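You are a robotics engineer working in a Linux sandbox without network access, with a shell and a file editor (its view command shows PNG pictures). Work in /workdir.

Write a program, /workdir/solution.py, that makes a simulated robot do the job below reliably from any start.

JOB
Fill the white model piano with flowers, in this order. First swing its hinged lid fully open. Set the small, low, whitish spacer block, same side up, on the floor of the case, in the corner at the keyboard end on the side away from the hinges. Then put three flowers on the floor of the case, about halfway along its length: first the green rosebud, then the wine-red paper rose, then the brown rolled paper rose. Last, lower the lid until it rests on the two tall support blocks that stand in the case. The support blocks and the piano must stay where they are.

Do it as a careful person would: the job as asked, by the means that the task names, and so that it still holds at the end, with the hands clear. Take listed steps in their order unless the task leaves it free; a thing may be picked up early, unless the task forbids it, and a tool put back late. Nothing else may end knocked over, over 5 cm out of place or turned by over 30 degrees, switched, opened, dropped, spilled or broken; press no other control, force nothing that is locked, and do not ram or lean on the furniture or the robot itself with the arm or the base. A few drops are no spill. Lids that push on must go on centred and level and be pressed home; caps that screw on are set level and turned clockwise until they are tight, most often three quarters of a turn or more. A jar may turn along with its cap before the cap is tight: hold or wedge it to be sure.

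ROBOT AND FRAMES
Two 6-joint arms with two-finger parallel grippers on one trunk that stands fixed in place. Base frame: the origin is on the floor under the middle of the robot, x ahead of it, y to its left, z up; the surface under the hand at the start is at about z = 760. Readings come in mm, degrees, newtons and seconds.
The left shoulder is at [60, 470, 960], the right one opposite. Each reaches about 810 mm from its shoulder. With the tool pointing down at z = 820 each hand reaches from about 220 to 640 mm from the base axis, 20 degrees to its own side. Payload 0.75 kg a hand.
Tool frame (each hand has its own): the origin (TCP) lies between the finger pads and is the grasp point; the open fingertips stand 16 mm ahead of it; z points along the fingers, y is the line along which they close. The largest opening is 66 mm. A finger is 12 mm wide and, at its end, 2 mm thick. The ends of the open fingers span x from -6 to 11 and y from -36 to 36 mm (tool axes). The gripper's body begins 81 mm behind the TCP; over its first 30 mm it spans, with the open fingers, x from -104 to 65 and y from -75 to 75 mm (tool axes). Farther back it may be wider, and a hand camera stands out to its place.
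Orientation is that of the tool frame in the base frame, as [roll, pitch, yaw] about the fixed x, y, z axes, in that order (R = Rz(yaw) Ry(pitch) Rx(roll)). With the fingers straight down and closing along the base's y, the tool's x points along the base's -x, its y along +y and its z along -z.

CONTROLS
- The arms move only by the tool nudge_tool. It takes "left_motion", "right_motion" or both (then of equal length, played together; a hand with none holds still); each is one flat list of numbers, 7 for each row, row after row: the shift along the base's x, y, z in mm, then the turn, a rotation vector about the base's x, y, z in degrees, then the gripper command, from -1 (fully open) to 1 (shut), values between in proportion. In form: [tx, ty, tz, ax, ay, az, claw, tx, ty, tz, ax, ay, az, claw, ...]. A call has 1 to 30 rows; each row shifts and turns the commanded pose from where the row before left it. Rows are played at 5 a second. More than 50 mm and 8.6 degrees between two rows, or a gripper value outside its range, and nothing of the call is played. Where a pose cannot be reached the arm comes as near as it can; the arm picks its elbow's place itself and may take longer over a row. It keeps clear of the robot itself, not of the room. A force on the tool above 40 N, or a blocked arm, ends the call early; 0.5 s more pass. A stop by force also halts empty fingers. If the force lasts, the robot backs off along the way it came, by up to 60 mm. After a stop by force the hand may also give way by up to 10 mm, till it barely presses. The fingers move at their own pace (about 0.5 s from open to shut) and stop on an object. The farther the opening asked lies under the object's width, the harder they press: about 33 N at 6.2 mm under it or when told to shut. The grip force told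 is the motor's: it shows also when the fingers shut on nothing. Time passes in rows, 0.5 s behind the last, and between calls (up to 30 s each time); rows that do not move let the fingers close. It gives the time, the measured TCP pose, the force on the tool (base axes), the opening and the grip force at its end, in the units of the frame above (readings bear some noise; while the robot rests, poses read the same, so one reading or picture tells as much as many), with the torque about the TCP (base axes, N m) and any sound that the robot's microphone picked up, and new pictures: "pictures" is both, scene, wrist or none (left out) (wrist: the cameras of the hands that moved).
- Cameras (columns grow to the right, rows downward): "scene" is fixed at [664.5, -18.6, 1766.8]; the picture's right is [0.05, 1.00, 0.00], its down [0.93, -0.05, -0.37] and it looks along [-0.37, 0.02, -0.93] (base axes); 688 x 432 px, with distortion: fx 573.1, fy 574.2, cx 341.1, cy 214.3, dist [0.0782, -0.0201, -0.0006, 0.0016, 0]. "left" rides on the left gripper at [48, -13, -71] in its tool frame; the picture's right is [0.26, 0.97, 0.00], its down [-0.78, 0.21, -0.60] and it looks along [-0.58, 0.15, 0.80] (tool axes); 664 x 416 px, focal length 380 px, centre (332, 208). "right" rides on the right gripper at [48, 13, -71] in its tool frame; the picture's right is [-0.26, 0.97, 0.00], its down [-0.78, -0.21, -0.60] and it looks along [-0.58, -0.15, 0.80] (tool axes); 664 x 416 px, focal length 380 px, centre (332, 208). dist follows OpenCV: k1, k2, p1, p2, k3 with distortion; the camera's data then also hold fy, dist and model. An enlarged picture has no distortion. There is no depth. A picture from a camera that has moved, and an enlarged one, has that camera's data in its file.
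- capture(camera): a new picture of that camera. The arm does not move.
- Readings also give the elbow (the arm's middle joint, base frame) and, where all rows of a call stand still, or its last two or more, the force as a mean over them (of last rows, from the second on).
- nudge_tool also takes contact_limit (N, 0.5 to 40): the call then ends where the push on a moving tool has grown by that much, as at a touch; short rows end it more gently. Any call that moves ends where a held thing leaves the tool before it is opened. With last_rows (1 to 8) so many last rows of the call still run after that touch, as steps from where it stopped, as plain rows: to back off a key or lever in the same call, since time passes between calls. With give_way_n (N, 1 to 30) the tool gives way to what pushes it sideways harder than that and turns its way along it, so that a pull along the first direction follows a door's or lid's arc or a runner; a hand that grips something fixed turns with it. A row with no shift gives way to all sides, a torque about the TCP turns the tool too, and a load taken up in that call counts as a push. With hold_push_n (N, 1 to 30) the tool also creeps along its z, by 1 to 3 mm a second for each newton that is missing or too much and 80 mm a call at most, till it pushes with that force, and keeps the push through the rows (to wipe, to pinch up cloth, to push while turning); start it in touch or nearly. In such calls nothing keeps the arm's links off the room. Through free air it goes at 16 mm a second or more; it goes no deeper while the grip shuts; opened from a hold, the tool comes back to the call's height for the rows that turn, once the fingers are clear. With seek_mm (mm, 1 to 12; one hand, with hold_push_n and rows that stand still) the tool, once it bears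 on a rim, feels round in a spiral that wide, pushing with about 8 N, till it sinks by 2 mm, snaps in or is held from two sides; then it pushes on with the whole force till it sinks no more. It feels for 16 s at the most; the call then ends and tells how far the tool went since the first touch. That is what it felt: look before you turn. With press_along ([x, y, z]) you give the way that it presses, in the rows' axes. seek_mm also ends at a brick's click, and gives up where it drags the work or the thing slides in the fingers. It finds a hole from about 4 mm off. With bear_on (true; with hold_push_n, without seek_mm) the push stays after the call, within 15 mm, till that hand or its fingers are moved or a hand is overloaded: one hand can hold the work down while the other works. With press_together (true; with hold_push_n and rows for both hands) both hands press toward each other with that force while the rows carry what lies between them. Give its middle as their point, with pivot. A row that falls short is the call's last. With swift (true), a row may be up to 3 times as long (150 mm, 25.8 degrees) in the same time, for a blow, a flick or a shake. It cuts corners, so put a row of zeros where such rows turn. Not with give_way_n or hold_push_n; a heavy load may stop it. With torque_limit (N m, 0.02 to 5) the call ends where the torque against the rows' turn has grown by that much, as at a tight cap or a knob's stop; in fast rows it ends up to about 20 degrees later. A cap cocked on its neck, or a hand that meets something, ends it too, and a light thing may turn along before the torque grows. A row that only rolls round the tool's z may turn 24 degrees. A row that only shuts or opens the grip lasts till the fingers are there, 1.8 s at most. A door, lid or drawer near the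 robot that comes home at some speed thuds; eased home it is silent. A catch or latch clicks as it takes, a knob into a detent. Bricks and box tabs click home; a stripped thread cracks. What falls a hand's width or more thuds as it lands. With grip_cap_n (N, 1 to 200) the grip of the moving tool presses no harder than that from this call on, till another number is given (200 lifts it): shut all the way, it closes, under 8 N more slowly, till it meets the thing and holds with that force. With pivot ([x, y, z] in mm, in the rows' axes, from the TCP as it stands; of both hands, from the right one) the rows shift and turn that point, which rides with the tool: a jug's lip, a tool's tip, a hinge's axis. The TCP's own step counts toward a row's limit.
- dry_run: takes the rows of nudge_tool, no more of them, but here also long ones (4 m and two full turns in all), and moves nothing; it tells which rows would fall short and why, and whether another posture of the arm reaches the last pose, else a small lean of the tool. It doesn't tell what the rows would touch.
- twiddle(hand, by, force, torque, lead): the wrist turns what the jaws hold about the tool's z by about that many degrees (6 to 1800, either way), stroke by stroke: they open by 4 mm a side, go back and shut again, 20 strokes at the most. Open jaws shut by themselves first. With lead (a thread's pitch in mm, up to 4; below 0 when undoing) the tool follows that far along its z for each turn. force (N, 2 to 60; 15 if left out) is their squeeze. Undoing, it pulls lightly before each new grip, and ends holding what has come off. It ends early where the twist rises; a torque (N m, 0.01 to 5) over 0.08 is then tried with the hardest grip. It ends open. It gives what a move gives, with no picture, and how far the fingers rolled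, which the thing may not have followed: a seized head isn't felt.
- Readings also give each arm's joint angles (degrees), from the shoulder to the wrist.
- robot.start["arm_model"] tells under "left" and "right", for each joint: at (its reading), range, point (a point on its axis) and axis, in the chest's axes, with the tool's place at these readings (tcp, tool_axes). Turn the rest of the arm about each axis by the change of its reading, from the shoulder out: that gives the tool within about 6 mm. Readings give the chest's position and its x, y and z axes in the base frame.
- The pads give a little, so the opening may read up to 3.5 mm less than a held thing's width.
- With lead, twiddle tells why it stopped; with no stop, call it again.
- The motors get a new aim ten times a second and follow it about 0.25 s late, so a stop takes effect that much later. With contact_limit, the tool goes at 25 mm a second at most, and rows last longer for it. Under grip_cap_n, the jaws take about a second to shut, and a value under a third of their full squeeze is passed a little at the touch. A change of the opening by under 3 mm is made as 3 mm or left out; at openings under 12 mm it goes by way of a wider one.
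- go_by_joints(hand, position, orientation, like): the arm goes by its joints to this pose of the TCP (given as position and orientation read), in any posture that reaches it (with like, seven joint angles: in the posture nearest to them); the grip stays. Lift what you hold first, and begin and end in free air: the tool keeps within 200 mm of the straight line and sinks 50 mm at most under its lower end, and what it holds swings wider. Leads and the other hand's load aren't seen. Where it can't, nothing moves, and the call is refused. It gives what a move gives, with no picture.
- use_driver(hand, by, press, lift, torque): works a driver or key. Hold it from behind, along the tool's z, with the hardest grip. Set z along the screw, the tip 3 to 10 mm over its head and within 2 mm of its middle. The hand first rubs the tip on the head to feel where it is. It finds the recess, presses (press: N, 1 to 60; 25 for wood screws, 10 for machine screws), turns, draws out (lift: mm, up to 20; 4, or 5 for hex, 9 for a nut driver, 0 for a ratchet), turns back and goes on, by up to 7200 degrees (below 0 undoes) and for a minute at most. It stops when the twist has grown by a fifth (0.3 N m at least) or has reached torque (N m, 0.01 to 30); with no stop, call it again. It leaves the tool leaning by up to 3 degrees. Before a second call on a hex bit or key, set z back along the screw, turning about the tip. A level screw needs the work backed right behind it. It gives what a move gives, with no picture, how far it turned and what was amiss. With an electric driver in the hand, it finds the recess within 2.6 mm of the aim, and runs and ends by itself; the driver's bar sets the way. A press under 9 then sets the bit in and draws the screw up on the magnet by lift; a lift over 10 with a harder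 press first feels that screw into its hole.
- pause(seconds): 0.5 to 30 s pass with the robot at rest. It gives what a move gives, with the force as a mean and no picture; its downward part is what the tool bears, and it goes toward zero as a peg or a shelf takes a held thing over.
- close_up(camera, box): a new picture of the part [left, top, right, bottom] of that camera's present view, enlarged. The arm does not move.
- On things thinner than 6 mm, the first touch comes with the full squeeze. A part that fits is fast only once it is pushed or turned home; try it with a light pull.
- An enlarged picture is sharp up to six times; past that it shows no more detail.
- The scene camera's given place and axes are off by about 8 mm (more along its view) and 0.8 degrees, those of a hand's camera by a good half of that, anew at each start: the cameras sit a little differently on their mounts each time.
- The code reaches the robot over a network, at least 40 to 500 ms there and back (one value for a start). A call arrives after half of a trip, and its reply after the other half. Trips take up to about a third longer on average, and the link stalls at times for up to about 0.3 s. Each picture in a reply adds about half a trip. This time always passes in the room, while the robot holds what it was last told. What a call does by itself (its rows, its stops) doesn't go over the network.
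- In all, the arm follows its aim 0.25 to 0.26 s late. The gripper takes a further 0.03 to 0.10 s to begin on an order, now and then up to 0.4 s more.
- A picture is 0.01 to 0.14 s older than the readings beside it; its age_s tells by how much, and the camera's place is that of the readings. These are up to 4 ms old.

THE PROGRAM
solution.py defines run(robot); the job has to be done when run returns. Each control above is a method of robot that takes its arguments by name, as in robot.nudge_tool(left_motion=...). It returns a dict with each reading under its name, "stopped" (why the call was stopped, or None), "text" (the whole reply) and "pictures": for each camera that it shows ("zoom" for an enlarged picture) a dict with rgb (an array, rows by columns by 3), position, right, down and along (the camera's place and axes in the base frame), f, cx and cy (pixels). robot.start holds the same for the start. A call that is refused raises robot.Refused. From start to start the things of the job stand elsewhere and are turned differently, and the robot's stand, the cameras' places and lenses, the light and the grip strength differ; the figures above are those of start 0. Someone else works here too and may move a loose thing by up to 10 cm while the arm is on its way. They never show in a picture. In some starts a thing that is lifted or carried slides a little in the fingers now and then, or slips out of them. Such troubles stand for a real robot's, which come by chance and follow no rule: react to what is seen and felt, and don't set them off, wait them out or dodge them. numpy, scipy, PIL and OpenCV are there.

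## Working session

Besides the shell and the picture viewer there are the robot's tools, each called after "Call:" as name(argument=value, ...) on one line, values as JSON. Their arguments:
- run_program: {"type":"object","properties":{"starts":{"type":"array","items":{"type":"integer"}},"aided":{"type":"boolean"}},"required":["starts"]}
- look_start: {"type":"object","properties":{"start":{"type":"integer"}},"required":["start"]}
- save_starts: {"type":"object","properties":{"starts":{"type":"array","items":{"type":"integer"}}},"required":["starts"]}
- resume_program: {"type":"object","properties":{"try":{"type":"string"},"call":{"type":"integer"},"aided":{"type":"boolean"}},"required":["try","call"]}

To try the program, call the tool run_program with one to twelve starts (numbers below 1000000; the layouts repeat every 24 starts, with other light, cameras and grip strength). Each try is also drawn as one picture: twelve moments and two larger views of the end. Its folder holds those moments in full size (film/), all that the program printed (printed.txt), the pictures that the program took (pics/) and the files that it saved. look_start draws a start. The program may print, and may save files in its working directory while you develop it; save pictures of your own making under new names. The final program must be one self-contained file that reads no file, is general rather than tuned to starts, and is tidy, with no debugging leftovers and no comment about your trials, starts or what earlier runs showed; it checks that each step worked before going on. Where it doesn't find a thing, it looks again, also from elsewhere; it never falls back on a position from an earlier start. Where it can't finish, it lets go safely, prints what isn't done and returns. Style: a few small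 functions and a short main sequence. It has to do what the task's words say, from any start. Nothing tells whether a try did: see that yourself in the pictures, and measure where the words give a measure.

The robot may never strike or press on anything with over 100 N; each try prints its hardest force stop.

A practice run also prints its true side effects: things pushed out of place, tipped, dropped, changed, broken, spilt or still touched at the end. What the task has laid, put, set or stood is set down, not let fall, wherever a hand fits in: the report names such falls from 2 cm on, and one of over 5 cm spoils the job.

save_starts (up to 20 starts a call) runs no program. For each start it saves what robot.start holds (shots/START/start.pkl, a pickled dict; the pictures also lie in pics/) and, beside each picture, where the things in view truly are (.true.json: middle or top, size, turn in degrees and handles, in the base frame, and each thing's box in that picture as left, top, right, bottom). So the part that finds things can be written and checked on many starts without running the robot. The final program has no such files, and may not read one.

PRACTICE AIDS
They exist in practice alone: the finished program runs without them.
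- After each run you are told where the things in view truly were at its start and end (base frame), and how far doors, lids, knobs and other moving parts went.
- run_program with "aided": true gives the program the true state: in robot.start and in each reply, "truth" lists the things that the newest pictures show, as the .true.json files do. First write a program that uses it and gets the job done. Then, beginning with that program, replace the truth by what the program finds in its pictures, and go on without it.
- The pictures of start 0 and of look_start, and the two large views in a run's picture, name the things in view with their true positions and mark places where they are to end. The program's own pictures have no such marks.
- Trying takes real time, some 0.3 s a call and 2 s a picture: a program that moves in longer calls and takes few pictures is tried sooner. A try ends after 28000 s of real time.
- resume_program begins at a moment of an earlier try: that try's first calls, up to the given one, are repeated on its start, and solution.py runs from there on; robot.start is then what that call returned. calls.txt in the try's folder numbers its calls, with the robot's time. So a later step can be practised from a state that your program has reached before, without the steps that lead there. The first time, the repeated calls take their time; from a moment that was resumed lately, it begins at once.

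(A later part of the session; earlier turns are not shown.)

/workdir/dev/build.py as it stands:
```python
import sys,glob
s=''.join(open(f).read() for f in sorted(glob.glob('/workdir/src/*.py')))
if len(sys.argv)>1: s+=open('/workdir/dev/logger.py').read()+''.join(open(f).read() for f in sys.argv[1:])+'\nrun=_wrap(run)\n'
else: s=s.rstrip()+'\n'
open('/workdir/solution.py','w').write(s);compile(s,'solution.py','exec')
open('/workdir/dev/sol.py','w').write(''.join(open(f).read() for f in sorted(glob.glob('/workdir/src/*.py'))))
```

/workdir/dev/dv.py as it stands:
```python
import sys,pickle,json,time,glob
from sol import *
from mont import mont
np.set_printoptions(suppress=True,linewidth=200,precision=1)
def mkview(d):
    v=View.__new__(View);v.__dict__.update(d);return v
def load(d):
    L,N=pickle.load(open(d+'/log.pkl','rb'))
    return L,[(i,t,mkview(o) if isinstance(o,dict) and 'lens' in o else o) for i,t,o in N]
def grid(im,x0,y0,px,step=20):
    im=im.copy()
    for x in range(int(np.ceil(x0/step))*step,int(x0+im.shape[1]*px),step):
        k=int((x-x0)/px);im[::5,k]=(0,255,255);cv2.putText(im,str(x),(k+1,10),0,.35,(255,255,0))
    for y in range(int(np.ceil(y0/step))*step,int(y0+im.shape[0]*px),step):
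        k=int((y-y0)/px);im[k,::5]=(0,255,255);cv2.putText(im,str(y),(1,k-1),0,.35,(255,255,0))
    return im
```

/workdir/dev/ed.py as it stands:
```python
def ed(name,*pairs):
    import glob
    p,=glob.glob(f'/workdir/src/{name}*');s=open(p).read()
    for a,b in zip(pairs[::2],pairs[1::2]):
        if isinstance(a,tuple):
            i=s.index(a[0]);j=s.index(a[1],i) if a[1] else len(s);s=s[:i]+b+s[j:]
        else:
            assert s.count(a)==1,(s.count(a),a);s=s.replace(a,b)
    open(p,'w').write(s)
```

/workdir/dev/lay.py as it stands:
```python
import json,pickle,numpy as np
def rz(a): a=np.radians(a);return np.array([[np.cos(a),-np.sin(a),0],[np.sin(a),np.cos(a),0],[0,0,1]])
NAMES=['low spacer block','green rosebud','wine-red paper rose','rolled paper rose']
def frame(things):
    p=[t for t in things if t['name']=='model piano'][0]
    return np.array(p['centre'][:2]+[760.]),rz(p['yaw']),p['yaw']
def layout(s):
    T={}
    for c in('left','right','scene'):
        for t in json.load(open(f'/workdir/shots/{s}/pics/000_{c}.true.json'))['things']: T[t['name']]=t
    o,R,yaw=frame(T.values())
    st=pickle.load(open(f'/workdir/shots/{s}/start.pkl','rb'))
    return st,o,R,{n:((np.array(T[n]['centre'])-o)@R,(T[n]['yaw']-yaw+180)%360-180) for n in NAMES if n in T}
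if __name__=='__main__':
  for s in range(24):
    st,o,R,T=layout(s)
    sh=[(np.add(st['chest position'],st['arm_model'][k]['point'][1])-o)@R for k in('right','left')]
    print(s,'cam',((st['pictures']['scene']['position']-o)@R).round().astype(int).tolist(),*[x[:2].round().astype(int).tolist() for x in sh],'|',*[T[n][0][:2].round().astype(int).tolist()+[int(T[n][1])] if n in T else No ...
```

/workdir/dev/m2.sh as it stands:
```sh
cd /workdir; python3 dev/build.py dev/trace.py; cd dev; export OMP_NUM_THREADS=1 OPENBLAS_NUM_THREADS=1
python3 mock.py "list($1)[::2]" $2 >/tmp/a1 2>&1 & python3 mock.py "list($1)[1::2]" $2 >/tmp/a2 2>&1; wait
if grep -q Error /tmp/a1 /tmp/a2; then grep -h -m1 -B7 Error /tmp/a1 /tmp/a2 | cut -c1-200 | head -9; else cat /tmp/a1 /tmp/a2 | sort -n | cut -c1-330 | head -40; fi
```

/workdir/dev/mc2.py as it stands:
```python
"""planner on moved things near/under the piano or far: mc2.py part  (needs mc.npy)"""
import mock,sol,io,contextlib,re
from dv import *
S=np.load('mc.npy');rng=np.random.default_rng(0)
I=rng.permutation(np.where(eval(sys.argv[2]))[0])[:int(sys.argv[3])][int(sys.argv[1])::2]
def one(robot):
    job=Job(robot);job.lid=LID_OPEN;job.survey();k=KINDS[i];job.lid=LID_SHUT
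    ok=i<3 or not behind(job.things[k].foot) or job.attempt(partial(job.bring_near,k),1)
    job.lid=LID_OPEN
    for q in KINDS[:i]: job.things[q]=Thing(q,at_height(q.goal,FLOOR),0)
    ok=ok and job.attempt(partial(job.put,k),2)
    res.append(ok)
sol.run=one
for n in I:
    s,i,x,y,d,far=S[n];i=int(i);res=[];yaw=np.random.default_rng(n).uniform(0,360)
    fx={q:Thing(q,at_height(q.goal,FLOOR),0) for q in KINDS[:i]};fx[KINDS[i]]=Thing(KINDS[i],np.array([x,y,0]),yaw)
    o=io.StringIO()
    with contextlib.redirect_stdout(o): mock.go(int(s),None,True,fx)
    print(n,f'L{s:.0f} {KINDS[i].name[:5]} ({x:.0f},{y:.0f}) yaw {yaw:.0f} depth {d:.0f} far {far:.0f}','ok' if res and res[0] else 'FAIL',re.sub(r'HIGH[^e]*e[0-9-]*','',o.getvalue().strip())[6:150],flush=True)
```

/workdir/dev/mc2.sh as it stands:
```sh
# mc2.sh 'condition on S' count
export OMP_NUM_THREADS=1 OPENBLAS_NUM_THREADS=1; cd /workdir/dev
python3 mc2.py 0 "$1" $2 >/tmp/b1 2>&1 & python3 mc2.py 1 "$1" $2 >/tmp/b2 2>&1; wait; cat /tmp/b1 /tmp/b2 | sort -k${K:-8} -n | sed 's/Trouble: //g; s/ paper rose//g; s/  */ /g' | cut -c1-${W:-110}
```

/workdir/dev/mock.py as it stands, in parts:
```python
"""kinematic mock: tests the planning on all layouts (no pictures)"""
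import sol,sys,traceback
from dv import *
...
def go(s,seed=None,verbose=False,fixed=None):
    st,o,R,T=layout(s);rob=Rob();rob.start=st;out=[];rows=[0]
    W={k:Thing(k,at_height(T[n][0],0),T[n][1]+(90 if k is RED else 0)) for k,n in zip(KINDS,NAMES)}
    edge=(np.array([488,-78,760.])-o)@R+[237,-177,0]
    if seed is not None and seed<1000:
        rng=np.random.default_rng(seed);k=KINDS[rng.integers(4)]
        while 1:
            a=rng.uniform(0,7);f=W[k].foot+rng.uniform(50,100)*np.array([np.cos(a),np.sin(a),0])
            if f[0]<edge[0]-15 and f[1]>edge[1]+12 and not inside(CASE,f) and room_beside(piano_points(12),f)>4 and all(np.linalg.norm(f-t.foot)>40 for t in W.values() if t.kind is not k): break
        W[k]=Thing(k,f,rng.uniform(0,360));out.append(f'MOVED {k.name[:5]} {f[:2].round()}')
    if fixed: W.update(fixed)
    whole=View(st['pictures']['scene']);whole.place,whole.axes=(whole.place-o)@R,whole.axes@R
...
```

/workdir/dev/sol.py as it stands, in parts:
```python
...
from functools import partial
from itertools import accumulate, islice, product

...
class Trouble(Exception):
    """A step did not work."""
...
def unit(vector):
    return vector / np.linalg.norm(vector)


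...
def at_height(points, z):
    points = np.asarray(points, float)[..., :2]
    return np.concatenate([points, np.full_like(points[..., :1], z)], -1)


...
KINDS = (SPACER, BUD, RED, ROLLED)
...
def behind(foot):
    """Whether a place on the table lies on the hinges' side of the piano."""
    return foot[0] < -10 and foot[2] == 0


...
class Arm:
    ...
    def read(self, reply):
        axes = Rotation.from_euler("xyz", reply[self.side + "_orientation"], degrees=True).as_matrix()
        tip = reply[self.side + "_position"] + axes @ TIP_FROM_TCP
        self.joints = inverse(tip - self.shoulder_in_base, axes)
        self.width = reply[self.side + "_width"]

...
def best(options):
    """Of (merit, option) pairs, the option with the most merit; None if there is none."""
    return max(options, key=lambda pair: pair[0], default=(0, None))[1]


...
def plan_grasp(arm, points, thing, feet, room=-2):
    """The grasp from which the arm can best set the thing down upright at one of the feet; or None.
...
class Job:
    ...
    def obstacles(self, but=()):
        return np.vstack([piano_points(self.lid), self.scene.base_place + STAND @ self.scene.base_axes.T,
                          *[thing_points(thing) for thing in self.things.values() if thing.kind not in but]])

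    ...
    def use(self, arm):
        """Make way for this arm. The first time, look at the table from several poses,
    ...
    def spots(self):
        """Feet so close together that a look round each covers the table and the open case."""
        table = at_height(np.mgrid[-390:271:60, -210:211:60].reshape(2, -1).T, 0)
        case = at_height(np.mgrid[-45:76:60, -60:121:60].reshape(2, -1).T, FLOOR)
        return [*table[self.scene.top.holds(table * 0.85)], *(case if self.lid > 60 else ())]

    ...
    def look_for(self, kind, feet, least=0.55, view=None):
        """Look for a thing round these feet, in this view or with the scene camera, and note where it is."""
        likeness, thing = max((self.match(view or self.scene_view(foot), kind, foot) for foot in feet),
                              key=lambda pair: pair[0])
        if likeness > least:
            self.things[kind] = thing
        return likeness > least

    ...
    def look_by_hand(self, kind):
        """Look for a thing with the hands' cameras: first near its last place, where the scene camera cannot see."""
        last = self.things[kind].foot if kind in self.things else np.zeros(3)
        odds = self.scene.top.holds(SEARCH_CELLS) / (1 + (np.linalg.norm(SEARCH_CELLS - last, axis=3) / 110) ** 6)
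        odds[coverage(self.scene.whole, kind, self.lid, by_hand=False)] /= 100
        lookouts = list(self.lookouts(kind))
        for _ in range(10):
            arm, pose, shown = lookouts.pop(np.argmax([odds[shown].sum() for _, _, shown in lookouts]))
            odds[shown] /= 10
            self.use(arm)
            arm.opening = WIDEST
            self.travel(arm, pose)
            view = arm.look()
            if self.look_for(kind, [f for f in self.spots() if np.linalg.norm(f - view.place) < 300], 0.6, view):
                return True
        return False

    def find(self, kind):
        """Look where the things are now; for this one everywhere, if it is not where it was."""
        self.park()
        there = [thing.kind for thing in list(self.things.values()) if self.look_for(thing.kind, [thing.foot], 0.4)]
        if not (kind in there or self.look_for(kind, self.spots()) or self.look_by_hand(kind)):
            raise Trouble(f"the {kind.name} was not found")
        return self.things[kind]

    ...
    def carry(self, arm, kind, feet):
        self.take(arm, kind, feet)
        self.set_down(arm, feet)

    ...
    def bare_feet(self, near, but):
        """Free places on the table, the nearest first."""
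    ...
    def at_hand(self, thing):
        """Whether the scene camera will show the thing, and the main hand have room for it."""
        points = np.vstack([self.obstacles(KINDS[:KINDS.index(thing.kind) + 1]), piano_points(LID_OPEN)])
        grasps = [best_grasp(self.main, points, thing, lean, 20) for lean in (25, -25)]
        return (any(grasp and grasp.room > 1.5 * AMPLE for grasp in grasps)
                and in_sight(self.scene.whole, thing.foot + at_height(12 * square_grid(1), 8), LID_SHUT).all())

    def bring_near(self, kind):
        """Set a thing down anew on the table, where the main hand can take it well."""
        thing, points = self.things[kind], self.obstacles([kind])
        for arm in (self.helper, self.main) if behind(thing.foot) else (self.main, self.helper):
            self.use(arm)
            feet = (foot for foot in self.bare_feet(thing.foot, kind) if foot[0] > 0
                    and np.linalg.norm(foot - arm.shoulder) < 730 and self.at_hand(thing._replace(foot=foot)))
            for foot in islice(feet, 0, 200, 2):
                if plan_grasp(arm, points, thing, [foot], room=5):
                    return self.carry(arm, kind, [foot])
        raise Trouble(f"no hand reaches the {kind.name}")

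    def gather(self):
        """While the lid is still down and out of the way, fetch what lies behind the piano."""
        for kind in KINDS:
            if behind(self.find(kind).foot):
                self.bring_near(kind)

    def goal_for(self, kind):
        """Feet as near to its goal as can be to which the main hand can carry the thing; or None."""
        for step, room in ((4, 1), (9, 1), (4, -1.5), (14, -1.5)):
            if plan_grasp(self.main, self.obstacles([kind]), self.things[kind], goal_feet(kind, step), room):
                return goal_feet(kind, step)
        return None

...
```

View /workdir/view/a.png

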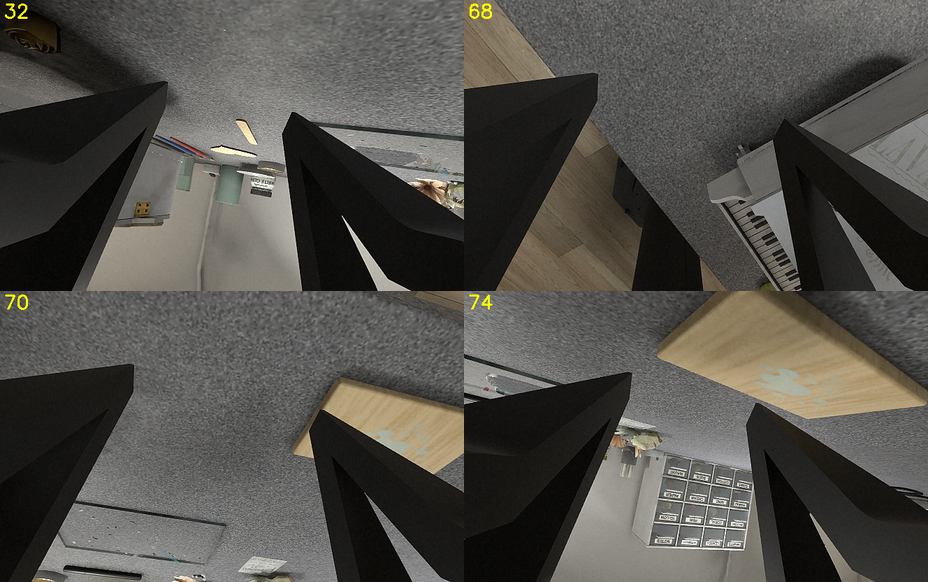

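```bash
cd /workdir/dev; python3 - <<'E'
from ed import ed
ed('60',"        last = self.things[kind].foot if kind in self.things else np.zeros(3)\n",
"        last, stray = (self.things[kind].foot, 200) if kind in self.things else (np.zeros(3), 340)\n        feet = [foot for foot in self.spots() if np.linalg.norm(foot - last) < stray]\n",
"[f for f in self.spots() if np.linalg.norm(f - view.place) < 300]","[foot for foot in feet if np.linalg.norm(foot - view.place) < 300]",
("    def bring_near(self","    def goal_for"),'''    def bring_near(self, kind):
        """Set a thing down anew on the table: where the main hand can take it well, or else nearer to an arm."""
        thing, points = self.things[kind], self.obstacles([kind])
        for arm in (self.helper, self.main) if behind(thing.foot) else (self.main, self.helper):
            self.use(arm)
            handy = (foot for foot in self.bare_feet(thing.foot, kind) if foot[0] > 0
                     and np.linalg.norm(foot - arm.shoulder) < 730 and self.at_hand(thing._replace(foot=foot)))
            nearer = self.bare_feet(thing.foot + 100 * unit(at_height(arm.shoulder - thing.foot, 0)), kind)
            for foot in chain(islice(handy, 0, 200, 2), islice(nearer, 0, 200, 20)):
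                if plan_grasp(arm, points, thing, [foot], room=5):
                    return self.carry(arm, kind, [foot])
        raise Trouble(f"no hand reaches the {kind.name}")

    def gather(self):
        """While the lid is still down and out of the way, fetch what lies behind the piano."""
        for kind in KINDS * 2:
            if behind(self.find(kind).foot):
                self.bring_near(kind)

''')
ed('10',"import accumulate, islice","import accumulate, chain, islice")
s=open('mock.py').read()
s=s.replace("+[237,-177,0]","+[237,-177+float(os.environ.get('EDGE',0)),0]").replace("import sol,sys,traceback","import sol,sys,traceback,os")
open('mock.py','w').write(s)
E
EDGE=5 timeout 570 bash m2.sh 'range(24)' | sed 's/HIGH[^e]*e[0-9-]*//g; s/  */ /g; s/| s.*| r/.. r/' | cut -c1-170
```

```text
0 None r 25 18 > 9[ 110 -130] .. r 20 18 > 5 | [0, 0, 119] 242 s cpu 10
1 None r-40 7 > 9[ 10 -150] .. r 30 18 > 5 | [0, 0, 119] 236 s cpu 9
2 None r-15 18 > 9[180 -95] .. r 25 18 > 5 | [0, 0, 165] 263 s cpu 16
3 None r 20 18 > 9[ 90 -145] .. r 20 18 > 6 | [0, 0, 123] 235 s cpu 9
4 None r-20 18 > 7[ 100 -130] .. r 20 18 > 6 | [0, 0, 123] 238 s cpu 11
5 None r 35 18 > 6[140 -55] .. r 25 18 > 5 | [44, 0, 120] 245 s cpu 8
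6 None r 35 4 > 9[150 -55] .. r 15 18 > 6 | [55, 0, 123] 234 s cpu 14
7 None r 25 18 > 9[140 -90] .. r 15 18 > 6 | [0, 0, 123] 230 s cpu 12
8 None r 25 18 > 8[160 -85] .. r 25 18 > 8 | [0, 0, 122] 235 s cpu 10
9 None r-20 18 > 8[ 170 -135] .. r 30 18 > 8 | [0, 0, 119] 236 s cpu 9
10 None r 20 18 > 9[160 -95] .. r 25 18 > 8 | [0, 0, 123] 229 s cpu 10
11 None r 20 18 > 9[130 -90] .. r 20 18 > 8 | [0, 0, 165] 236 s cpu 11
12 None r-40 8 > 5[170 -70] .. r-15 18 > 6 | [0, 0, 165] 250 s cpu 11
13 None r 25 18 > 5[170 -80] .. r 25 18 > 8 | [0, 0, 119] 235 s cpu 11
14 None r 20 18 > 9[ 140 -105] .. r 25 17 > 8 | [0, 0, 165] 243 s cpu 11
15 None r 30 18 > 9[160 -55] .. r-15 18 > 5 | [24, 0, 122] 235 s cpu 12
16 None r-10 18 > 8[ 150 -135] .. r 30 15 > 8 | [24, 0, 119] 247 s cpu 8
17 None r-20 17 > 8[ 100 -130] .. r 20 18 > 8 | [0, 0, 118] 248 s cpu 9
18 None r-10 18 > 6[ 150 -140] .. r 30 16 > 8 | [24, 0, 122] 252 s cpu 11
19 None r 45 18 > 6[ 140 -145] .. r 20 14 > 9 | [0, 0, 118] 222 s cpu 11
20 None r 30 18 > 9[160 -60] .. r 20 18 > 9 | [0, 0, 118] 232 s cpu 17
21 None r 35 18 > 9[160 -45] .. r 20 18 > 8 | [0, 0, 121] 239 s cpu 22
22 None r-10 18 > 9[ 80 -195] .. r 25 18 > 8 | [0, 14, 165] 254 s cpu 10
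23 None r 30 18 > 7[140 -75] .. r 20 18 > 8 | [0, 0, 165] 243 s cpu 14
```

```bash
cd /workdir/dev; python3 - <<'E'
from ed import ed
ed('60',"                              key=lambda pair: pair[0])\n","                              key=lambda pair: pair[0], default=(0, None))\n")
s=open('mc2.py').read()
s=s.replace("    ok=i<3 or not","    for _ in range(2): ok=i<3 or not")
open('mc2.py','w').write(s)
E
cd ..; python3 dev/build.py dev/trace.py; cd dev; K=10 W=150 bash mc2.sh '(S[:,1]==3)&(S[:,4]<0)&((S[:,5]>670)|(S[:,4]>-70))' 40
```

```text
5553 L13 rolle (-36,-164) yaw 185 depth -47 far 528 ok e r-20 18 > 9[ 10 -150] | r-35 14 > 5 | [24, 0, 119] 91 s cpu 3
2779 L6 rolle (-108,-157) yaw 232 depth -51 far 533 ok r-20 18 > 9[ 10 -150] | r-20 13 > 3 | [0, 0, 118] 102 s cpu 4
3165 L7 rolle (-132,-157) yaw 293 depth -68 far 535 ok r-15 18 > 9[ 10 -150] | r-35 14 > 5 | [0, 0, 165] 103 s cpu 4
1117 L2 rolle (-103,-149) yaw 238 depth -42 far 545 ok r-20 18 > 9[ 50 -150] | r 30 17 > 5 | [0, 0, 119] 90 s cpu 3
7573 L18 rolle (-126,-145) yaw 160 depth -57 far 547 ok e r-15 18 > 9[ 30 -150] | r 25 18 > 4 | [0, 0, 165] 92 s cpu 4
6306 L15 rolle (-58,-138) yaw 50 depth -21 far 553 ok e r-25 16 > 9[ 10 -150] | r-35 15 > 5 | [0, 0, 165] 91 s cpu 4
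2748 L6 rolle (0,-142) yaw 249 depth -25 far 555 ok r-35 12 > 5 | [0, 0, 165] 56 s cpu 3
7582 L18 rolle (-112,-134) yaw 157 depth -39 far 557 ok e r-20 18 > 9[ 10 -150] | r-35 14 > 5 | [0, 0, 116] 101 s cpu 4
2397 L5 rolle (-101,-134) yaw 136 depth -29 far 559 ok r-25 18 > 9[ 50 -150] | r 30 17 > 5 | [0, 0, 119] 80 s cpu 3
7907 L19 rolle (-45,-128) yaw 174 depth -11 far 564 ok e r 30 8 > 9[ 100 -135] | r 20 18 > 3 | [0, 0, 118] 74 s cpu 4
7164 L17 rolle (5,-127) yaw 227 depth -10 far 570 ok e r 35 4 > 5 | [0, 0, 165] 50 s cpu 2
347 L0 rolle (-146,-122) yaw 101 depth -69 far 571 ok r-15 18 > 9[ 30 -150] | r 25 18 > 4 | [0, 0, 119] 92 s cpu 4
7128 L17 rolle (-4,-121) yaw 252 depth -4 far 575 ok e r 50 1 > 1 | [0, 0, 165] 48 s cpu 1
4308 L10 rolle (-140,-110) yaw 43 depth -63 far 582 ok e r-15 17 > 9[ 20 -150] | r 30 18 > 5 | [0, 0, 165] 94 s cpu 4
5550 L13 rolle (-81,-99) yaw 305 depth -4 far 591 ok e r-40 8 > 9[ 10 -150] | r-35 15 > 5 | [0, 0, 119] 103 s cpu 3
7554 L18 rolle (-134,-99) yaw 264 depth -57 far 593 ok e r-20 18 > 9[ 30 -150] | r 25 18 > 4 | [0, 0, 165] 94 s cpu 4
1186 L2 rolle (-113,-99) yaw 310 depth -36 far 595 ok r 30 18 > 9[ 50 -150] | r 30 17 > 5 | [0, 0, 165] 79 s cpu 3
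4747 L11 rolle (-111,-91) yaw 180 depth -33 far 599 ok e r 30 18 > 9[ 20 -150] | r 30 18 > 5 | [0, 0, 119] 81 s cpu 4
8734 L21 rolle (-128,-91) yaw 198 depth -50 far 601 ok e r 25 18 > 9[ 10 -150] | r-20 13 > 3 | [0, 0, 118] 87 s cpu 4
6366 L15 rolle (-96,-81) yaw 17 depth -18 far 610 ok e r-40 7 > 9[ 20 -150] | r 30 18 > 5 | [89, 0, 165] 97 s cpu 3
4771 L11 rolle (-97,-78) yaw 153 depth -19 far 612 ok e r 50 10 > 9[ 10 -150] | r 35 13 > 5 | [0, 0, 165] 86 s cpu 3
2387 L5 rolle (-111,-76) yaw 192 depth -33 far 618 ok r-40 11 > 9[ 50 -150] | r 30 17 > 5 | [0, 0, 119] 81 s cpu 3
2350 L5 rolle (-136,-78) yaw 308 depth -57 far 619 ok r-30 18 > 9[ 50 -150] | r 30 17 > 5 | [0, 0, 119] 81 s cpu 3
5507 L13 rolle (-100,-71) yaw 110 depth -22 far 619 ok e r-40 7 > 9[ 10 -150] | r-35 15 > 5 | [89, 0, 165] 104 s cpu 3
1137 L2 rolle (-114,-63) yaw 55 depth -36 far 631 ok r 40 13 > 9[ 50 -150] | r 30 18 > 5 | [111, 0, 165] 83 s cpu 3
6326 L15 rolle (-82,-58) yaw 23 depth -3 far 632 ok e r 55 1 > 3[ 10 -150] | r-35 15 > 5 | [0, 0, 165] 93 s cpu 4
7993 L19 rolle (-137,-60) yaw 333 depth -59 far 632 ok e r 35 18 > 9[150 -60] | r-10 15 > 4 | [0, 0, 118] 91 s cpu 20
5947 L14 rolle (-115,-58) yaw 137 depth -37 far 633 ok e r 35 16 > 7[130 -85] | r 20 18 > 3 | [47, 0, 118] 85 s cpu 11
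1100 L2 rolle (-111,-48) yaw 70 depth -33 far 646 ok r 50 8 > 9[ 50 -150] | r 30 17 > 5 | [0, 0, 119] 78 s cpu 3
9171 L22 rolle (-140,-94) yaw 330 depth -62 far 648 ok e r-30 18 > 9[ 10 -150] | r 30 18 > 5 | [0, 0, 118] 83 s cpu 4
2367 L5 rolle (-127,-41) yaw 79 depth -49 far 655 ok r 45 15 > 9[ 50 -150] | r 30 18 > 5 | [168, 0, 165] 85 s cpu 3
1187 L2 rolle (-238,-45) yaw 304 depth -160 far 676 ok r-25 18 > 9[ 50 -150] | r 30 17 > 5 | [0, 0, 119] 81 s cpu 3
3981 L9 rolle (-359,-70) yaw 284 depth -281 far 678 ok r-30 18 > 9[ 20 -150] | r 30 18 > 5 | [0, 0, 119] 91 s cpu 4
8361 L20 rolle (-293,-44) yaw 322 depth -214 far 679 ok e r-30 18 > 9[ 10 -150] | r 35 13 > 5 | [0, 11, 165] 86 s cpu 3
1151 L2 rolle (-216,-21) yaw 271 depth -137 far 692 ok r-35 18 > 9[ 50 -150] | r 30 17 > 5 | [77, 0, 119] 94 s cpu 2
9563 L23 rolle (-199,5) yaw 221 depth -121 far 704 ok e r-35 18 > 9[ 30 -150] | r 25 18 > 4 | [62, 0, 165] 98 s cpu 4
9590 L23 rolle (-316,-19) yaw 118 depth -238 far 709 ok e r 40 18 > 9[ 20 -150] | r 30 18 > 5 | [0, 0, 165] 83 s cpu 3
1553 L3 rolle (-150,22) yaw 213 depth -72 far 715 FAIL !!no hand reaches the rolled !!no hand reaches the rolled [0, 0, 0] 27 s cpu 136
783 L1 rolle (-173,-23) yaw 86 depth -95 far 722 ok r 45 9 > 9[ 10 -150] | r 30 18 > 5 | [0, 0, 118] 83 s cpu 4
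5108 L12 rolle (-175,33) yaw 60 depth -96 far 729 FAIL e !!no hand reaches the rolled !!no hand reaches the rolled [0, 0, 0] 27 s cpu 126
```

```bash
cd /workdir && cp -r src dev/src_058; python3 dev/build.py && wc solution.py && awk '{ if (length($0)>m) m=length($0) } END {print m}' solution.py && grep -n -i -E "trace|debug|open\(|start [0-9]|run 0|truth|imwrite|save" solution.py | head; python3 -c "import ast;ast.parse(open('solution.py').read())"
```

```text
 1373  8036 66816 solution.py
118
```

```bash
cd /workdir && sed -n 1,420p solution.py
```

```text
"""Fill the model piano with flowers.

All places are in the piano's frame, in mm: the origin lies on the table under
the piano's middle, x points away from the hinges, y from the keyboard to the
tail and z up. The scene camera finds that frame from the lid's outline and maps
the table's grain. Each hand finds its true pose from that grain and learns from
it how its readings err. A hand's pose is that of the point between its fingertips.
"""
from collections import namedtuple
from functools import partial
from itertools import accumulate, chain, islice, product

import cv2
import numpy as np
from scipy.ndimage import map_coordinates
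from scipy.optimize import differential_evolution, least_squares
from scipy.spatial.transform import Rotation

# The piano's shape. The lid's outline is given as (distance from the hinge, y).
HINGE = np.array([-78.3, 0.0, 97.0])
UNDERSIDE, FLOOR, RIM = 43.0, 75.0, 97.0
LID_SHUT, LID_OPEN, LID_WIDTH = 12.0, 96.0, 152.6
LID = np.array([
    (0, -88.3), (152.6, -88.3), (152.6, -48), (151.5, -42), (148, -35.5), (142, -30),
    (133, -24), (124, -17), (118, -10), (115, -4), (114, 3), (114, 60), (113, 72),
    (110, 84), (105, 95), (98, 104), (90, 111), (80, 115), (68, 117.5), (53, 118.3),
    (40, 117), (28, 113.5), (17, 107), (8, 98), (2.5, 88), (0.3, 78)])
HINGE_TABS = [(-15, -55), (-15, -43), (-15, 37), (-15, 49)]
CASE, WALL = LID + HINGE[:2], 3.3
KEYBOARD = np.array([(-77, -117), (75, -117), (75, -88), (-77, -88)])
FOOTPRINT = np.vstack([KEYBOARD[:2], CASE[2:]])
PLAQUE = np.array([(36, 13), (40, 13), (40, 63), (36, 63)])
SUPPORTS, SUPPORT = [(2.3, -58.7), (2.3, 62.2)], (28.0, 23.5, 36.0)

# The robot's build.
TABLE_IN_BASE = 760.0
UPPER_ARM, FOREARM, KINK = 305.85, 300.0, np.radians(11.23)
TIP_FROM_TCP = np.array([3.3, 0.0, 16.0])
TIP_FROM_WRIST = TIP_FROM_TCP + [0, 0, 199.7]
WIDEST = 66.0
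# The hand's body: from and to along its x, half width, from and to behind the fingertips.
HAND_BOXES = [(-33, 33, 75, 87, 115), (-107, 0, 25, 95, 140), (0, 62, 35, 80, 120), (-35, 35, 35, 87, 260)]
# Points on the front of the robot's stand, in the base frame.
STAND = np.mgrid[194:195, -400:400:12, 835:896:20].reshape(3, -1).T
JOINT_LOW = np.radians([-110, -40, 36, -110, 14, -168])
JOINT_HIGH = np.radians([110, 68.5, 150, 110, 120, 168])
JOINT_SLACK = np.radians([0.1, 1.08, 0.35, 0.06, 0.14, 0.08])

# Handling: the distance from which a hand looks before it closes in, the room that is ample
# round it, how high a load passes over the case's floor, and the opening that swings the lid.
HOVER, AMPLE, RISE, LID_JAWS = 45.0, 9.0, 34.0, 31.0
# The way on which loads pass round the keyboard.
LANE = np.array([(-125, -145, 30), (-50, -148, 30), (35, -148, 30), (122, -140, 30)], float)

# The maps of the table: a fine one of its grain and a coarse one of its top.
CELL, MAP_CORNER, MAP_SIZE = 0.6, np.array([-450.0, -240.0]), (1280, 960)
TOP_CELL, TOP_CORNER, TOP_SIZE = 3.0, np.array([-480.0, -345.0]), (300, 240)
UP = np.array([0.0, 0.0, 1.0])


class Trouble(Exception):
    """A step did not work."""


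# ---------------------------------------------------------------- geometry

def unit(vector):
    return vector / np.linalg.norm(vector)


def turn(vector):
    return cv2.Rodrigues(np.asarray(vector, float))[0]


def turn_vector(matrix):
    return Rotation.from_matrix(matrix).as_rotvec()


def about_y(angle):
    return turn([0, angle, 0])


def about_z(angle):
    return turn([0, 0, angle])


def hand_axes(yaw, lean=0.0):
    """Fingers down, the camera on the side of yaw; lean tips the fingers away from that side (degrees)."""
    return about_z(np.radians(yaw)) @ about_y(np.radians(lean)) @ np.diag([1.0, -1.0, -1.0])


def lid_axes(angle):
    """Columns: outward along the lid, along the hinge, out of the lid's top."""
    return about_y(-np.radians(angle))


def along_outline(polygon, step):
    """Points along an anticlockwise polygon, and their outward normals."""
    points, normals = [], []
    for a, b in zip(polygon, np.roll(polygon, -1, 0)):
        length = np.linalg.norm(b - a)
        count = max(1, round(length / step))
        points += [a + (b - a) * (i + 0.5) / count for i in range(count)]
        normals += [np.array([b[1] - a[1], a[0] - b[0]]) / length] * count
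    return np.array(points), np.array(normals)


def at_height(points, z):
    points = np.asarray(points, float)[..., :2]
    return np.concatenate([points, np.full_like(points[..., :1], z)], -1)


def lid_edge(angle, step):
    points, normals = along_outline(LID, step)
    axes = lid_axes(angle)
    return HINGE + at_height(points, 3) @ axes.T, at_height(normals, 0) @ axes.T


# ---------------------------------------------------------------- pictures

class View:
    """A picture with its camera's place and axes (rows: right, down, along)."""

    def __init__(self, picture, place=None, axes=None):
        self.lens = np.array([[picture["f"], 0, picture["cx"] - 0.5],
                              [0, picture.get("fy", picture["f"]), picture["cy"] - 0.5],
                              [0, 0, 1]])
        self.rgb = np.ascontiguousarray(picture["rgb"], np.uint8)
        if picture.get("dist") is not None:
            self.rgb = cv2.undistort(self.rgb, self.lens, np.array(picture["dist"], float))
        self.size = np.array(self.rgb.shape[1::-1])
        told = np.array([picture["right"], picture["down"], picture["along"]])
        self.place = np.array(picture["position"] if place is None else place, float)
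        self.axes = Rotation.from_matrix(told).as_matrix() if axes is None else axes

    def project(self, points):
        q = (np.asarray(points, float) - self.place) @ (self.lens @ self.axes).T
        return q[..., :2] / np.maximum(q[..., 2:], 1e-3)

    def shows(self, points):
        pixels = self.project(points)
        return ((pixels > 1) & (pixels < self.size - 2)).all(-1)

    def locate(self, pixels, z):
        """Where the rays through these pixels reach the height z."""
        rays = at_height(pixels, 1) @ np.linalg.inv(self.lens).T @ self.axes
        return self.place + rays * (z - self.place[2]) / rays[..., 2:]

    def colours(self, points):
        """The picture's colours at a two-dimensional array of points."""
        pixels = np.clip(self.project(points), -9, 9999).astype(np.float32)
        return cv2.remap(self.rgb, pixels, None, cv2.INTER_CUBIC, borderMode=cv2.BORDER_REPLICATE)

    def from_above(self, corner, size, z, cell=CELL):
        """The picture laid onto the level z (columns x, rows y), and where it is valid."""
        grid = at_height(corner + cell * np.indices(size).T, z)
        return self.colours(grid), self.shows(grid)


def blur(image, sigma):
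    return cv2.GaussianBlur(image, (0, 0), sigma)


def lightness(rgb):
    return np.log(cv2.cvtColor(rgb, cv2.COLOR_RGB2GRAY).astype(np.float32) + 8)


def grain(rgb):
    """The fine pattern of a surface, freed of light and shade."""
    light = lightness(rgb)
    fine = blur(light, 1.2) - blur(light, 4)
    return fine / np.sqrt(blur(fine * fine, 5) + 1e-5)


# ---------------------------------------------------------------- piano and table

def search_piano(view):
    """The piano's rough place and turn in the base frame, from the lid's outline."""
    corner, size, cell = np.array([100.0, -600.0]), (400, 480), 2.5
    level = TABLE_IN_BASE + RIM + 16
    rgb, valid = view.from_above(corner, size, level, cell)
    slope = np.dstack(np.gradient(blur(lightness(rgb), 1.5))[::-1])
    slope *= valid[..., None] / (np.linalg.norm(slope, axis=2, keepdims=True) + 0.03)
    points, normals = lid_edge(LID_SHUT, 4)
    slant = view.axes[2, :2] / view.axes[2, 2]
    best = (-np.inf,)
    for yaw in np.radians(np.arange(0, 360, 3)):
        p, n = points @ about_z(yaw).T, normals @ about_z(yaw).T
        spots = p[:, :2] - (p[:, 2:] + TABLE_IN_BASE - level) * slant
        columns, rows = (np.round(spots / cell).astype(int) + 64).T
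        pattern = np.zeros((129, 129, 2), np.float32)
        pattern[rows, columns] = -n[:, :2]
        _, score, _, spot = cv2.minMaxLoc(cv2.matchTemplate(slope, pattern, cv2.TM_CCORR))
        if score > best[0]:
            best = score, at_height(corner + cell * (np.array(spot) + 64), TABLE_IN_BASE), yaw
    return best[1], about_z(best[2])


def align_to_lid(view):
    """Shift and turn the view's camera till the shut lid's outline fits its picture.
    Returns the share of the outline that lies on an edge."""
    (points, normals), steps = lid_edge(LID_SHUT, 2), np.arange(-100, 101) / 4
    middle, rows = points.mean(0), np.arange(len(points))
    effects = np.c_[normals[:, :2], (normals * (points - middle)).sum(1), np.cross(points, normals)[:, 2]]
    for spread in np.outer((1, 0.15), (7, 7, 0.04, 0.05)):
        grey = view.colours(points[:, None] + normals[:, None] * steps[:, None]).mean(2)
        fall = -np.gradient(cv2.GaussianBlur(grey, (13, 1), 2), axis=1) / np.median(grey[:, :80])
        edges = np.tanh(np.sqrt(fall.clip(0) / 0.03))

        def under(x):
            return map_coordinates(edges, [rows, 100 - 4 * effects @ x], order=1)

        x = differential_evolution(lambda x: -under(x).mean(), np.c_[-spread, spread],
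                                   strategy="rand1bin", popsize=25, tol=1e-3, seed=0, polish=False).x
        view.place = about_z(x[3]) @ (view.place + x[2] * (view.place - middle)) + at_height(x, 0)
        view.axes = view.axes @ about_z(x[3]).T
    return (under(x) > 0.35).mean()


def camera_from(points, pixels, view):
    """The camera place and axes, near the view's, that show the points at these pixels."""
    _, spin, shift = cv2.solvePnP(points, pixels, view.lens, None,
                                  turn_vector(view.axes).reshape(3, 1),
                                  (-view.axes @ view.place).reshape(3, 1), True)
    return (-turn(spin).T @ shift).ravel(), turn(spin)


def summit(before, top, after):
    return 0.5 * (before - after) / min(before - 2 * top + after, -1e-6)


class TableMap:
    """The table's grain as the scene camera sees it."""

    def __init__(self, views):
        self.grain = np.zeros(MAP_SIZE[::-1], np.float32)
        for view in views:
            rgb, valid = view.from_above(MAP_CORNER, MAP_SIZE, 0)
            self.grain[valid] = grain(rgb)[valid]

    def matches(self, view, reach, step, least, half=16):
        """Points of the table and the view's pixels that show them."""
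        rgb, valid = view.from_above(MAP_CORNER, MAP_SIZE, 0)
        seen, rim, pairs = grain(rgb), half + reach, []
        valid = cv2.erode((valid & (self.grain != 0)).astype(np.uint8), np.ones((2 * half,) * 2))
        below = (view.place[:2] - MAP_CORNER) / CELL
        for y in range(rim, MAP_SIZE[1] - rim, step):
            for x in range(rim, MAP_SIZE[0] - rim, step):
                if not valid[y, x] or CELL * np.hypot(*(below - (x, y))) > 2 * view.place[2]:
                    continue
                fit = cv2.matchTemplate(self.grain[y - rim:y + rim, x - rim:x + rim],
                                        seen[y - half:y + half, x - half:x + half],
                                        cv2.TM_CCOEFF_NORMED)
                _, top, _, (i, j) = cv2.minMaxLoc(fit)
                if top > least and 0 < min(i, j) and max(i, j) < 2 * reach:
                    pairs.append([(x + i - reach + summit(*fit[j, i - 1:i + 2]),
                                   y + j - reach + summit(*fit[j - 1:j + 2, i])), (x, y)])
        pairs = at_height(MAP_CORNER + CELL * np.reshape(pairs, (-1, 2, 2)), 0)
        return pairs[:, 0], view.project(pairs[:, 1])

    def register(self, view, twists=(0,)):
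        """Give the view its true camera pose. Returns the matches, or None if it can't."""
        place, axes = view.place, view.axes
        step = int(np.clip(place[2] / 8, 12, 30))
        for twist in twists:
            view.place, view.axes = place, axes @ about_z(np.radians(twist))
            for reach, least, slack in ((70, 0.4, 1.5), (8, 0.55, 0.6), (3, 0.65, 0.4)):
                points, pixels = self.matches(view, reach, step, least)
                if len(points) < 12:
                    break
                _, agree = cv2.findHomography(view.locate(pixels, 0)[:, :2], points[:, :2],
                                              cv2.RANSAC, slack)
                if agree is None or agree.sum() < (10 if reach > 3 else 20):
                    break
                points, pixels = points[agree.ravel() > 0], pixels[agree.ravel() > 0]
                view.place, view.axes = camera_from(points, pixels, view)
                if np.linalg.norm(view.place - place) > 80:
                    break
            else:
                return points, pixels
        view.place, view.axes = place, axes
        return None


class TableTop:
    """Where the table's top is and where it is bare, by its colour in the scene camera's view."""

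    def __init__(self, view):
        grid = at_height(TOP_CORNER + TOP_CELL * np.indices(TOP_SIZE).T, 0)
        tint, shown = tints(view.colours(grid), 0.8), in_sight(view, grid, LID_SHUT)
        tint -= np.median(tint[shown & (np.linalg.norm(grid, axis=2) < 160)], axis=0)
        other = (np.abs(tint[..., :2].sum(2)) > 0.17) | (np.abs(tint[..., 2]) > 0.8)
        bare = cv2.medianBlur((~(shown & other)).astype(np.uint8), 3)
        self.rooms = TOP_CELL * cv2.distanceTransform(bare, cv2.DIST_L2, 5)
        self.mask = cv2.morphologyEx(bare, cv2.MORPH_CLOSE,
                                     cv2.getStructuringElement(cv2.MORPH_ELLIPSE, (25, 25))) > 0

    @staticmethod
    def cells(points):
        cells = np.clip(np.round((points[..., :2] - TOP_CORNER) / TOP_CELL), 0, np.subtract(TOP_SIZE, 1))
        return cells[..., 1].astype(int), cells[..., 0].astype(int)

    def holds(self, points):
        return self.mask[self.cells(points)]

    def bare_round(self, points):
        return self.rooms[self.cells(points)]


class Scene:
    """The fixed camera, placed in the piano's frame."""

    def __init__(self, robot):
        self.robot = robot
        for _ in range(3):
            self.whole = View(robot.capture(camera="scene")["pictures"]["scene"])
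            told_place, told_axes = self.whole.place, self.whole.axes
            origin, axes = search_piano(self.whole)
            self.whole.place, self.whole.axes = (told_place - origin) @ axes, told_axes @ axes
            self.lid_view = self.look_at((-10, 10, RIM + 16))
            if self.align() > 0.55:
                break
        else:
            raise Trouble("the piano was not found")
        self.base_axes = self.whole.axes.T @ told_axes
        self.base_place = self.whole.place - self.base_axes @ told_place
        self.base_place[2] = -TABLE_IN_BASE
        self.tiles = list(self.survey())
        self.table, self.top = TableMap(self.tiles), TableTop(self.whole)

    def align(self):
        share = align_to_lid(self.lid_view)
        self.whole.place, self.whole.axes = self.lid_view.place, self.lid_view.axes
        return share

    def look_at(self, point, cell=CELL):
        """A close-up round the point, with pixels of about this size."""
        whole = self.whole
        depth = (point - whole.place) @ whole.axes[2]
        size = np.round(whole.size / np.clip(depth / whole.lens[0, 0] / cell, 1, 6))
        corner = np.clip(np.round(whole.project(point) - size / 2), 0, whole.size - size)
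        reply = self.robot.close_up(camera="scene", box=[int(v) for v in (*corner, *(corner + size))])
        return View(reply["pictures"]["zoom"], whole.place, whole.axes)

    def survey(self):
        """Close-ups of the table all round the piano."""
        for x in (170, 0, -170, -320):
            for y in (-70, 110):
                yield self.look_at((x, y, 0))

    def level(self, hand_views):
        """Take out the camera's tilt: only a level map agrees with the hands' pictures."""
        place = self.whole.place
        found = [(view, self.table.register(view, (0, -4, 4, -8, 8))) for view in hand_views]

        def misfit(tilt):
            errors = [0.1 * tilt]
            for view, (points, pixels) in (pair for pair in found if pair[1]):
                rays = (points - place) @ turn(np.radians([*tilt, 0])).T
                points = place - rays * place[2] / rays[:, 2:]
                view.place, view.axes = camera_from(points, pixels, view)
                errors.append((view.project(points) - pixels).ravel())
            return np.concatenate(errors)

        level = misfit(np.zeros(2))
        slopes = np.column_stack([misfit(step) - level for step in np.eye(2)])
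        tilt = np.linalg.lstsq(slopes, -level, rcond=None)[0]
        righting = turn(np.radians([*tilt, 0]))
        self.lid_view.place, self.lid_view.axes = righting @ place, self.whole.axes @ righting.T
        self.align()
        for tile in self.tiles:
            tile.place, tile.axes = self.whole.place, self.whole.axes
        self.table, self.top = TableMap(self.tiles), TableTop(self.whole)


# ---------------------------------------------------------------- things and room

# size: length, width and height. hue: redness and yellowness against the ground.
# tips: the fingertips' height in the grasp. squeeze: the grip's force, or None for what bears
# only a touch. parting: how much the fingers open to let go. goal: where it goes.
Kind = namedtuple("Kind", "name size hue tips squeeze parting goal")
SPACER = Kind("spacer block", (28, 23.5, 16), None, 5.3, 10, 7, (41, -55))
BUD = Kind("green rosebud", (26, 26, 26), (0.0, 0.28), 6, 3, 12, (-39, -22))
RED = Kind("wine-red paper rose", (39, 29, 28), (0.25, 0.06), 3.7, None, 9, (-31, 22))
ROLLED = Kind("rolled paper rose", (24, 24, 15), (0.08, 0.23), 5, 4, 9, (-8, -8))
KINDS = (SPACER, BUD, RED, ROLLED)

# Where a thing's middle may end: in the case's corner, or halfway along it.
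CORNER, HALFWAY = ((31, -74), (58, -45)), ((-66, -35), (2, 41))

# foot: the point under its middle. yaw: the direction of its length, in degrees.
Thing = namedtuple("Thing", "kind foot yaw")


def in_place(thing):
    """Whether the thing is where it belongs, and low enough there for the shut lid."""
    (x, y, z), (low, high) = thing.foot, CORNER if thing.kind is SPACER else HALFWAY
    headroom = RIM - FLOOR + (x - HINGE[0]) * np.tan(np.radians(LID_SHUT))
    return z == FLOOR and low[0] < x < high[0] and low[1] < y < high[1] and thing.kind.size[2] < headroom


def behind(foot):
    """Whether a place on the table lies on the hinges' side of the piano."""
    return foot[0] < -10 and foot[2] == 0


def prism(polygon, low, high, step=4.0):
    """Points on the sides of an upright prism."""
    ring = along_outline(np.array(polygon, float), step)[0]
    return np.vstack([at_height(ring, z) for z in np.linspace(high, low, int((high - low) / 14) + 2)])


def rectangle(middle, length, width, yaw=0.0):
    corners = np.array([(-1, -1), (1, -1), (1, 1), (-1, 1)]) * (length, width) / 2
    return middle[:2] + corners @ about_z(np.radians(yaw))[:2, :2].T


def inside(polygon, points):
    """Whether points lie within a polygon, seen from above."""
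    x, y, crossings = points[..., 0], points[..., 1], 0
```

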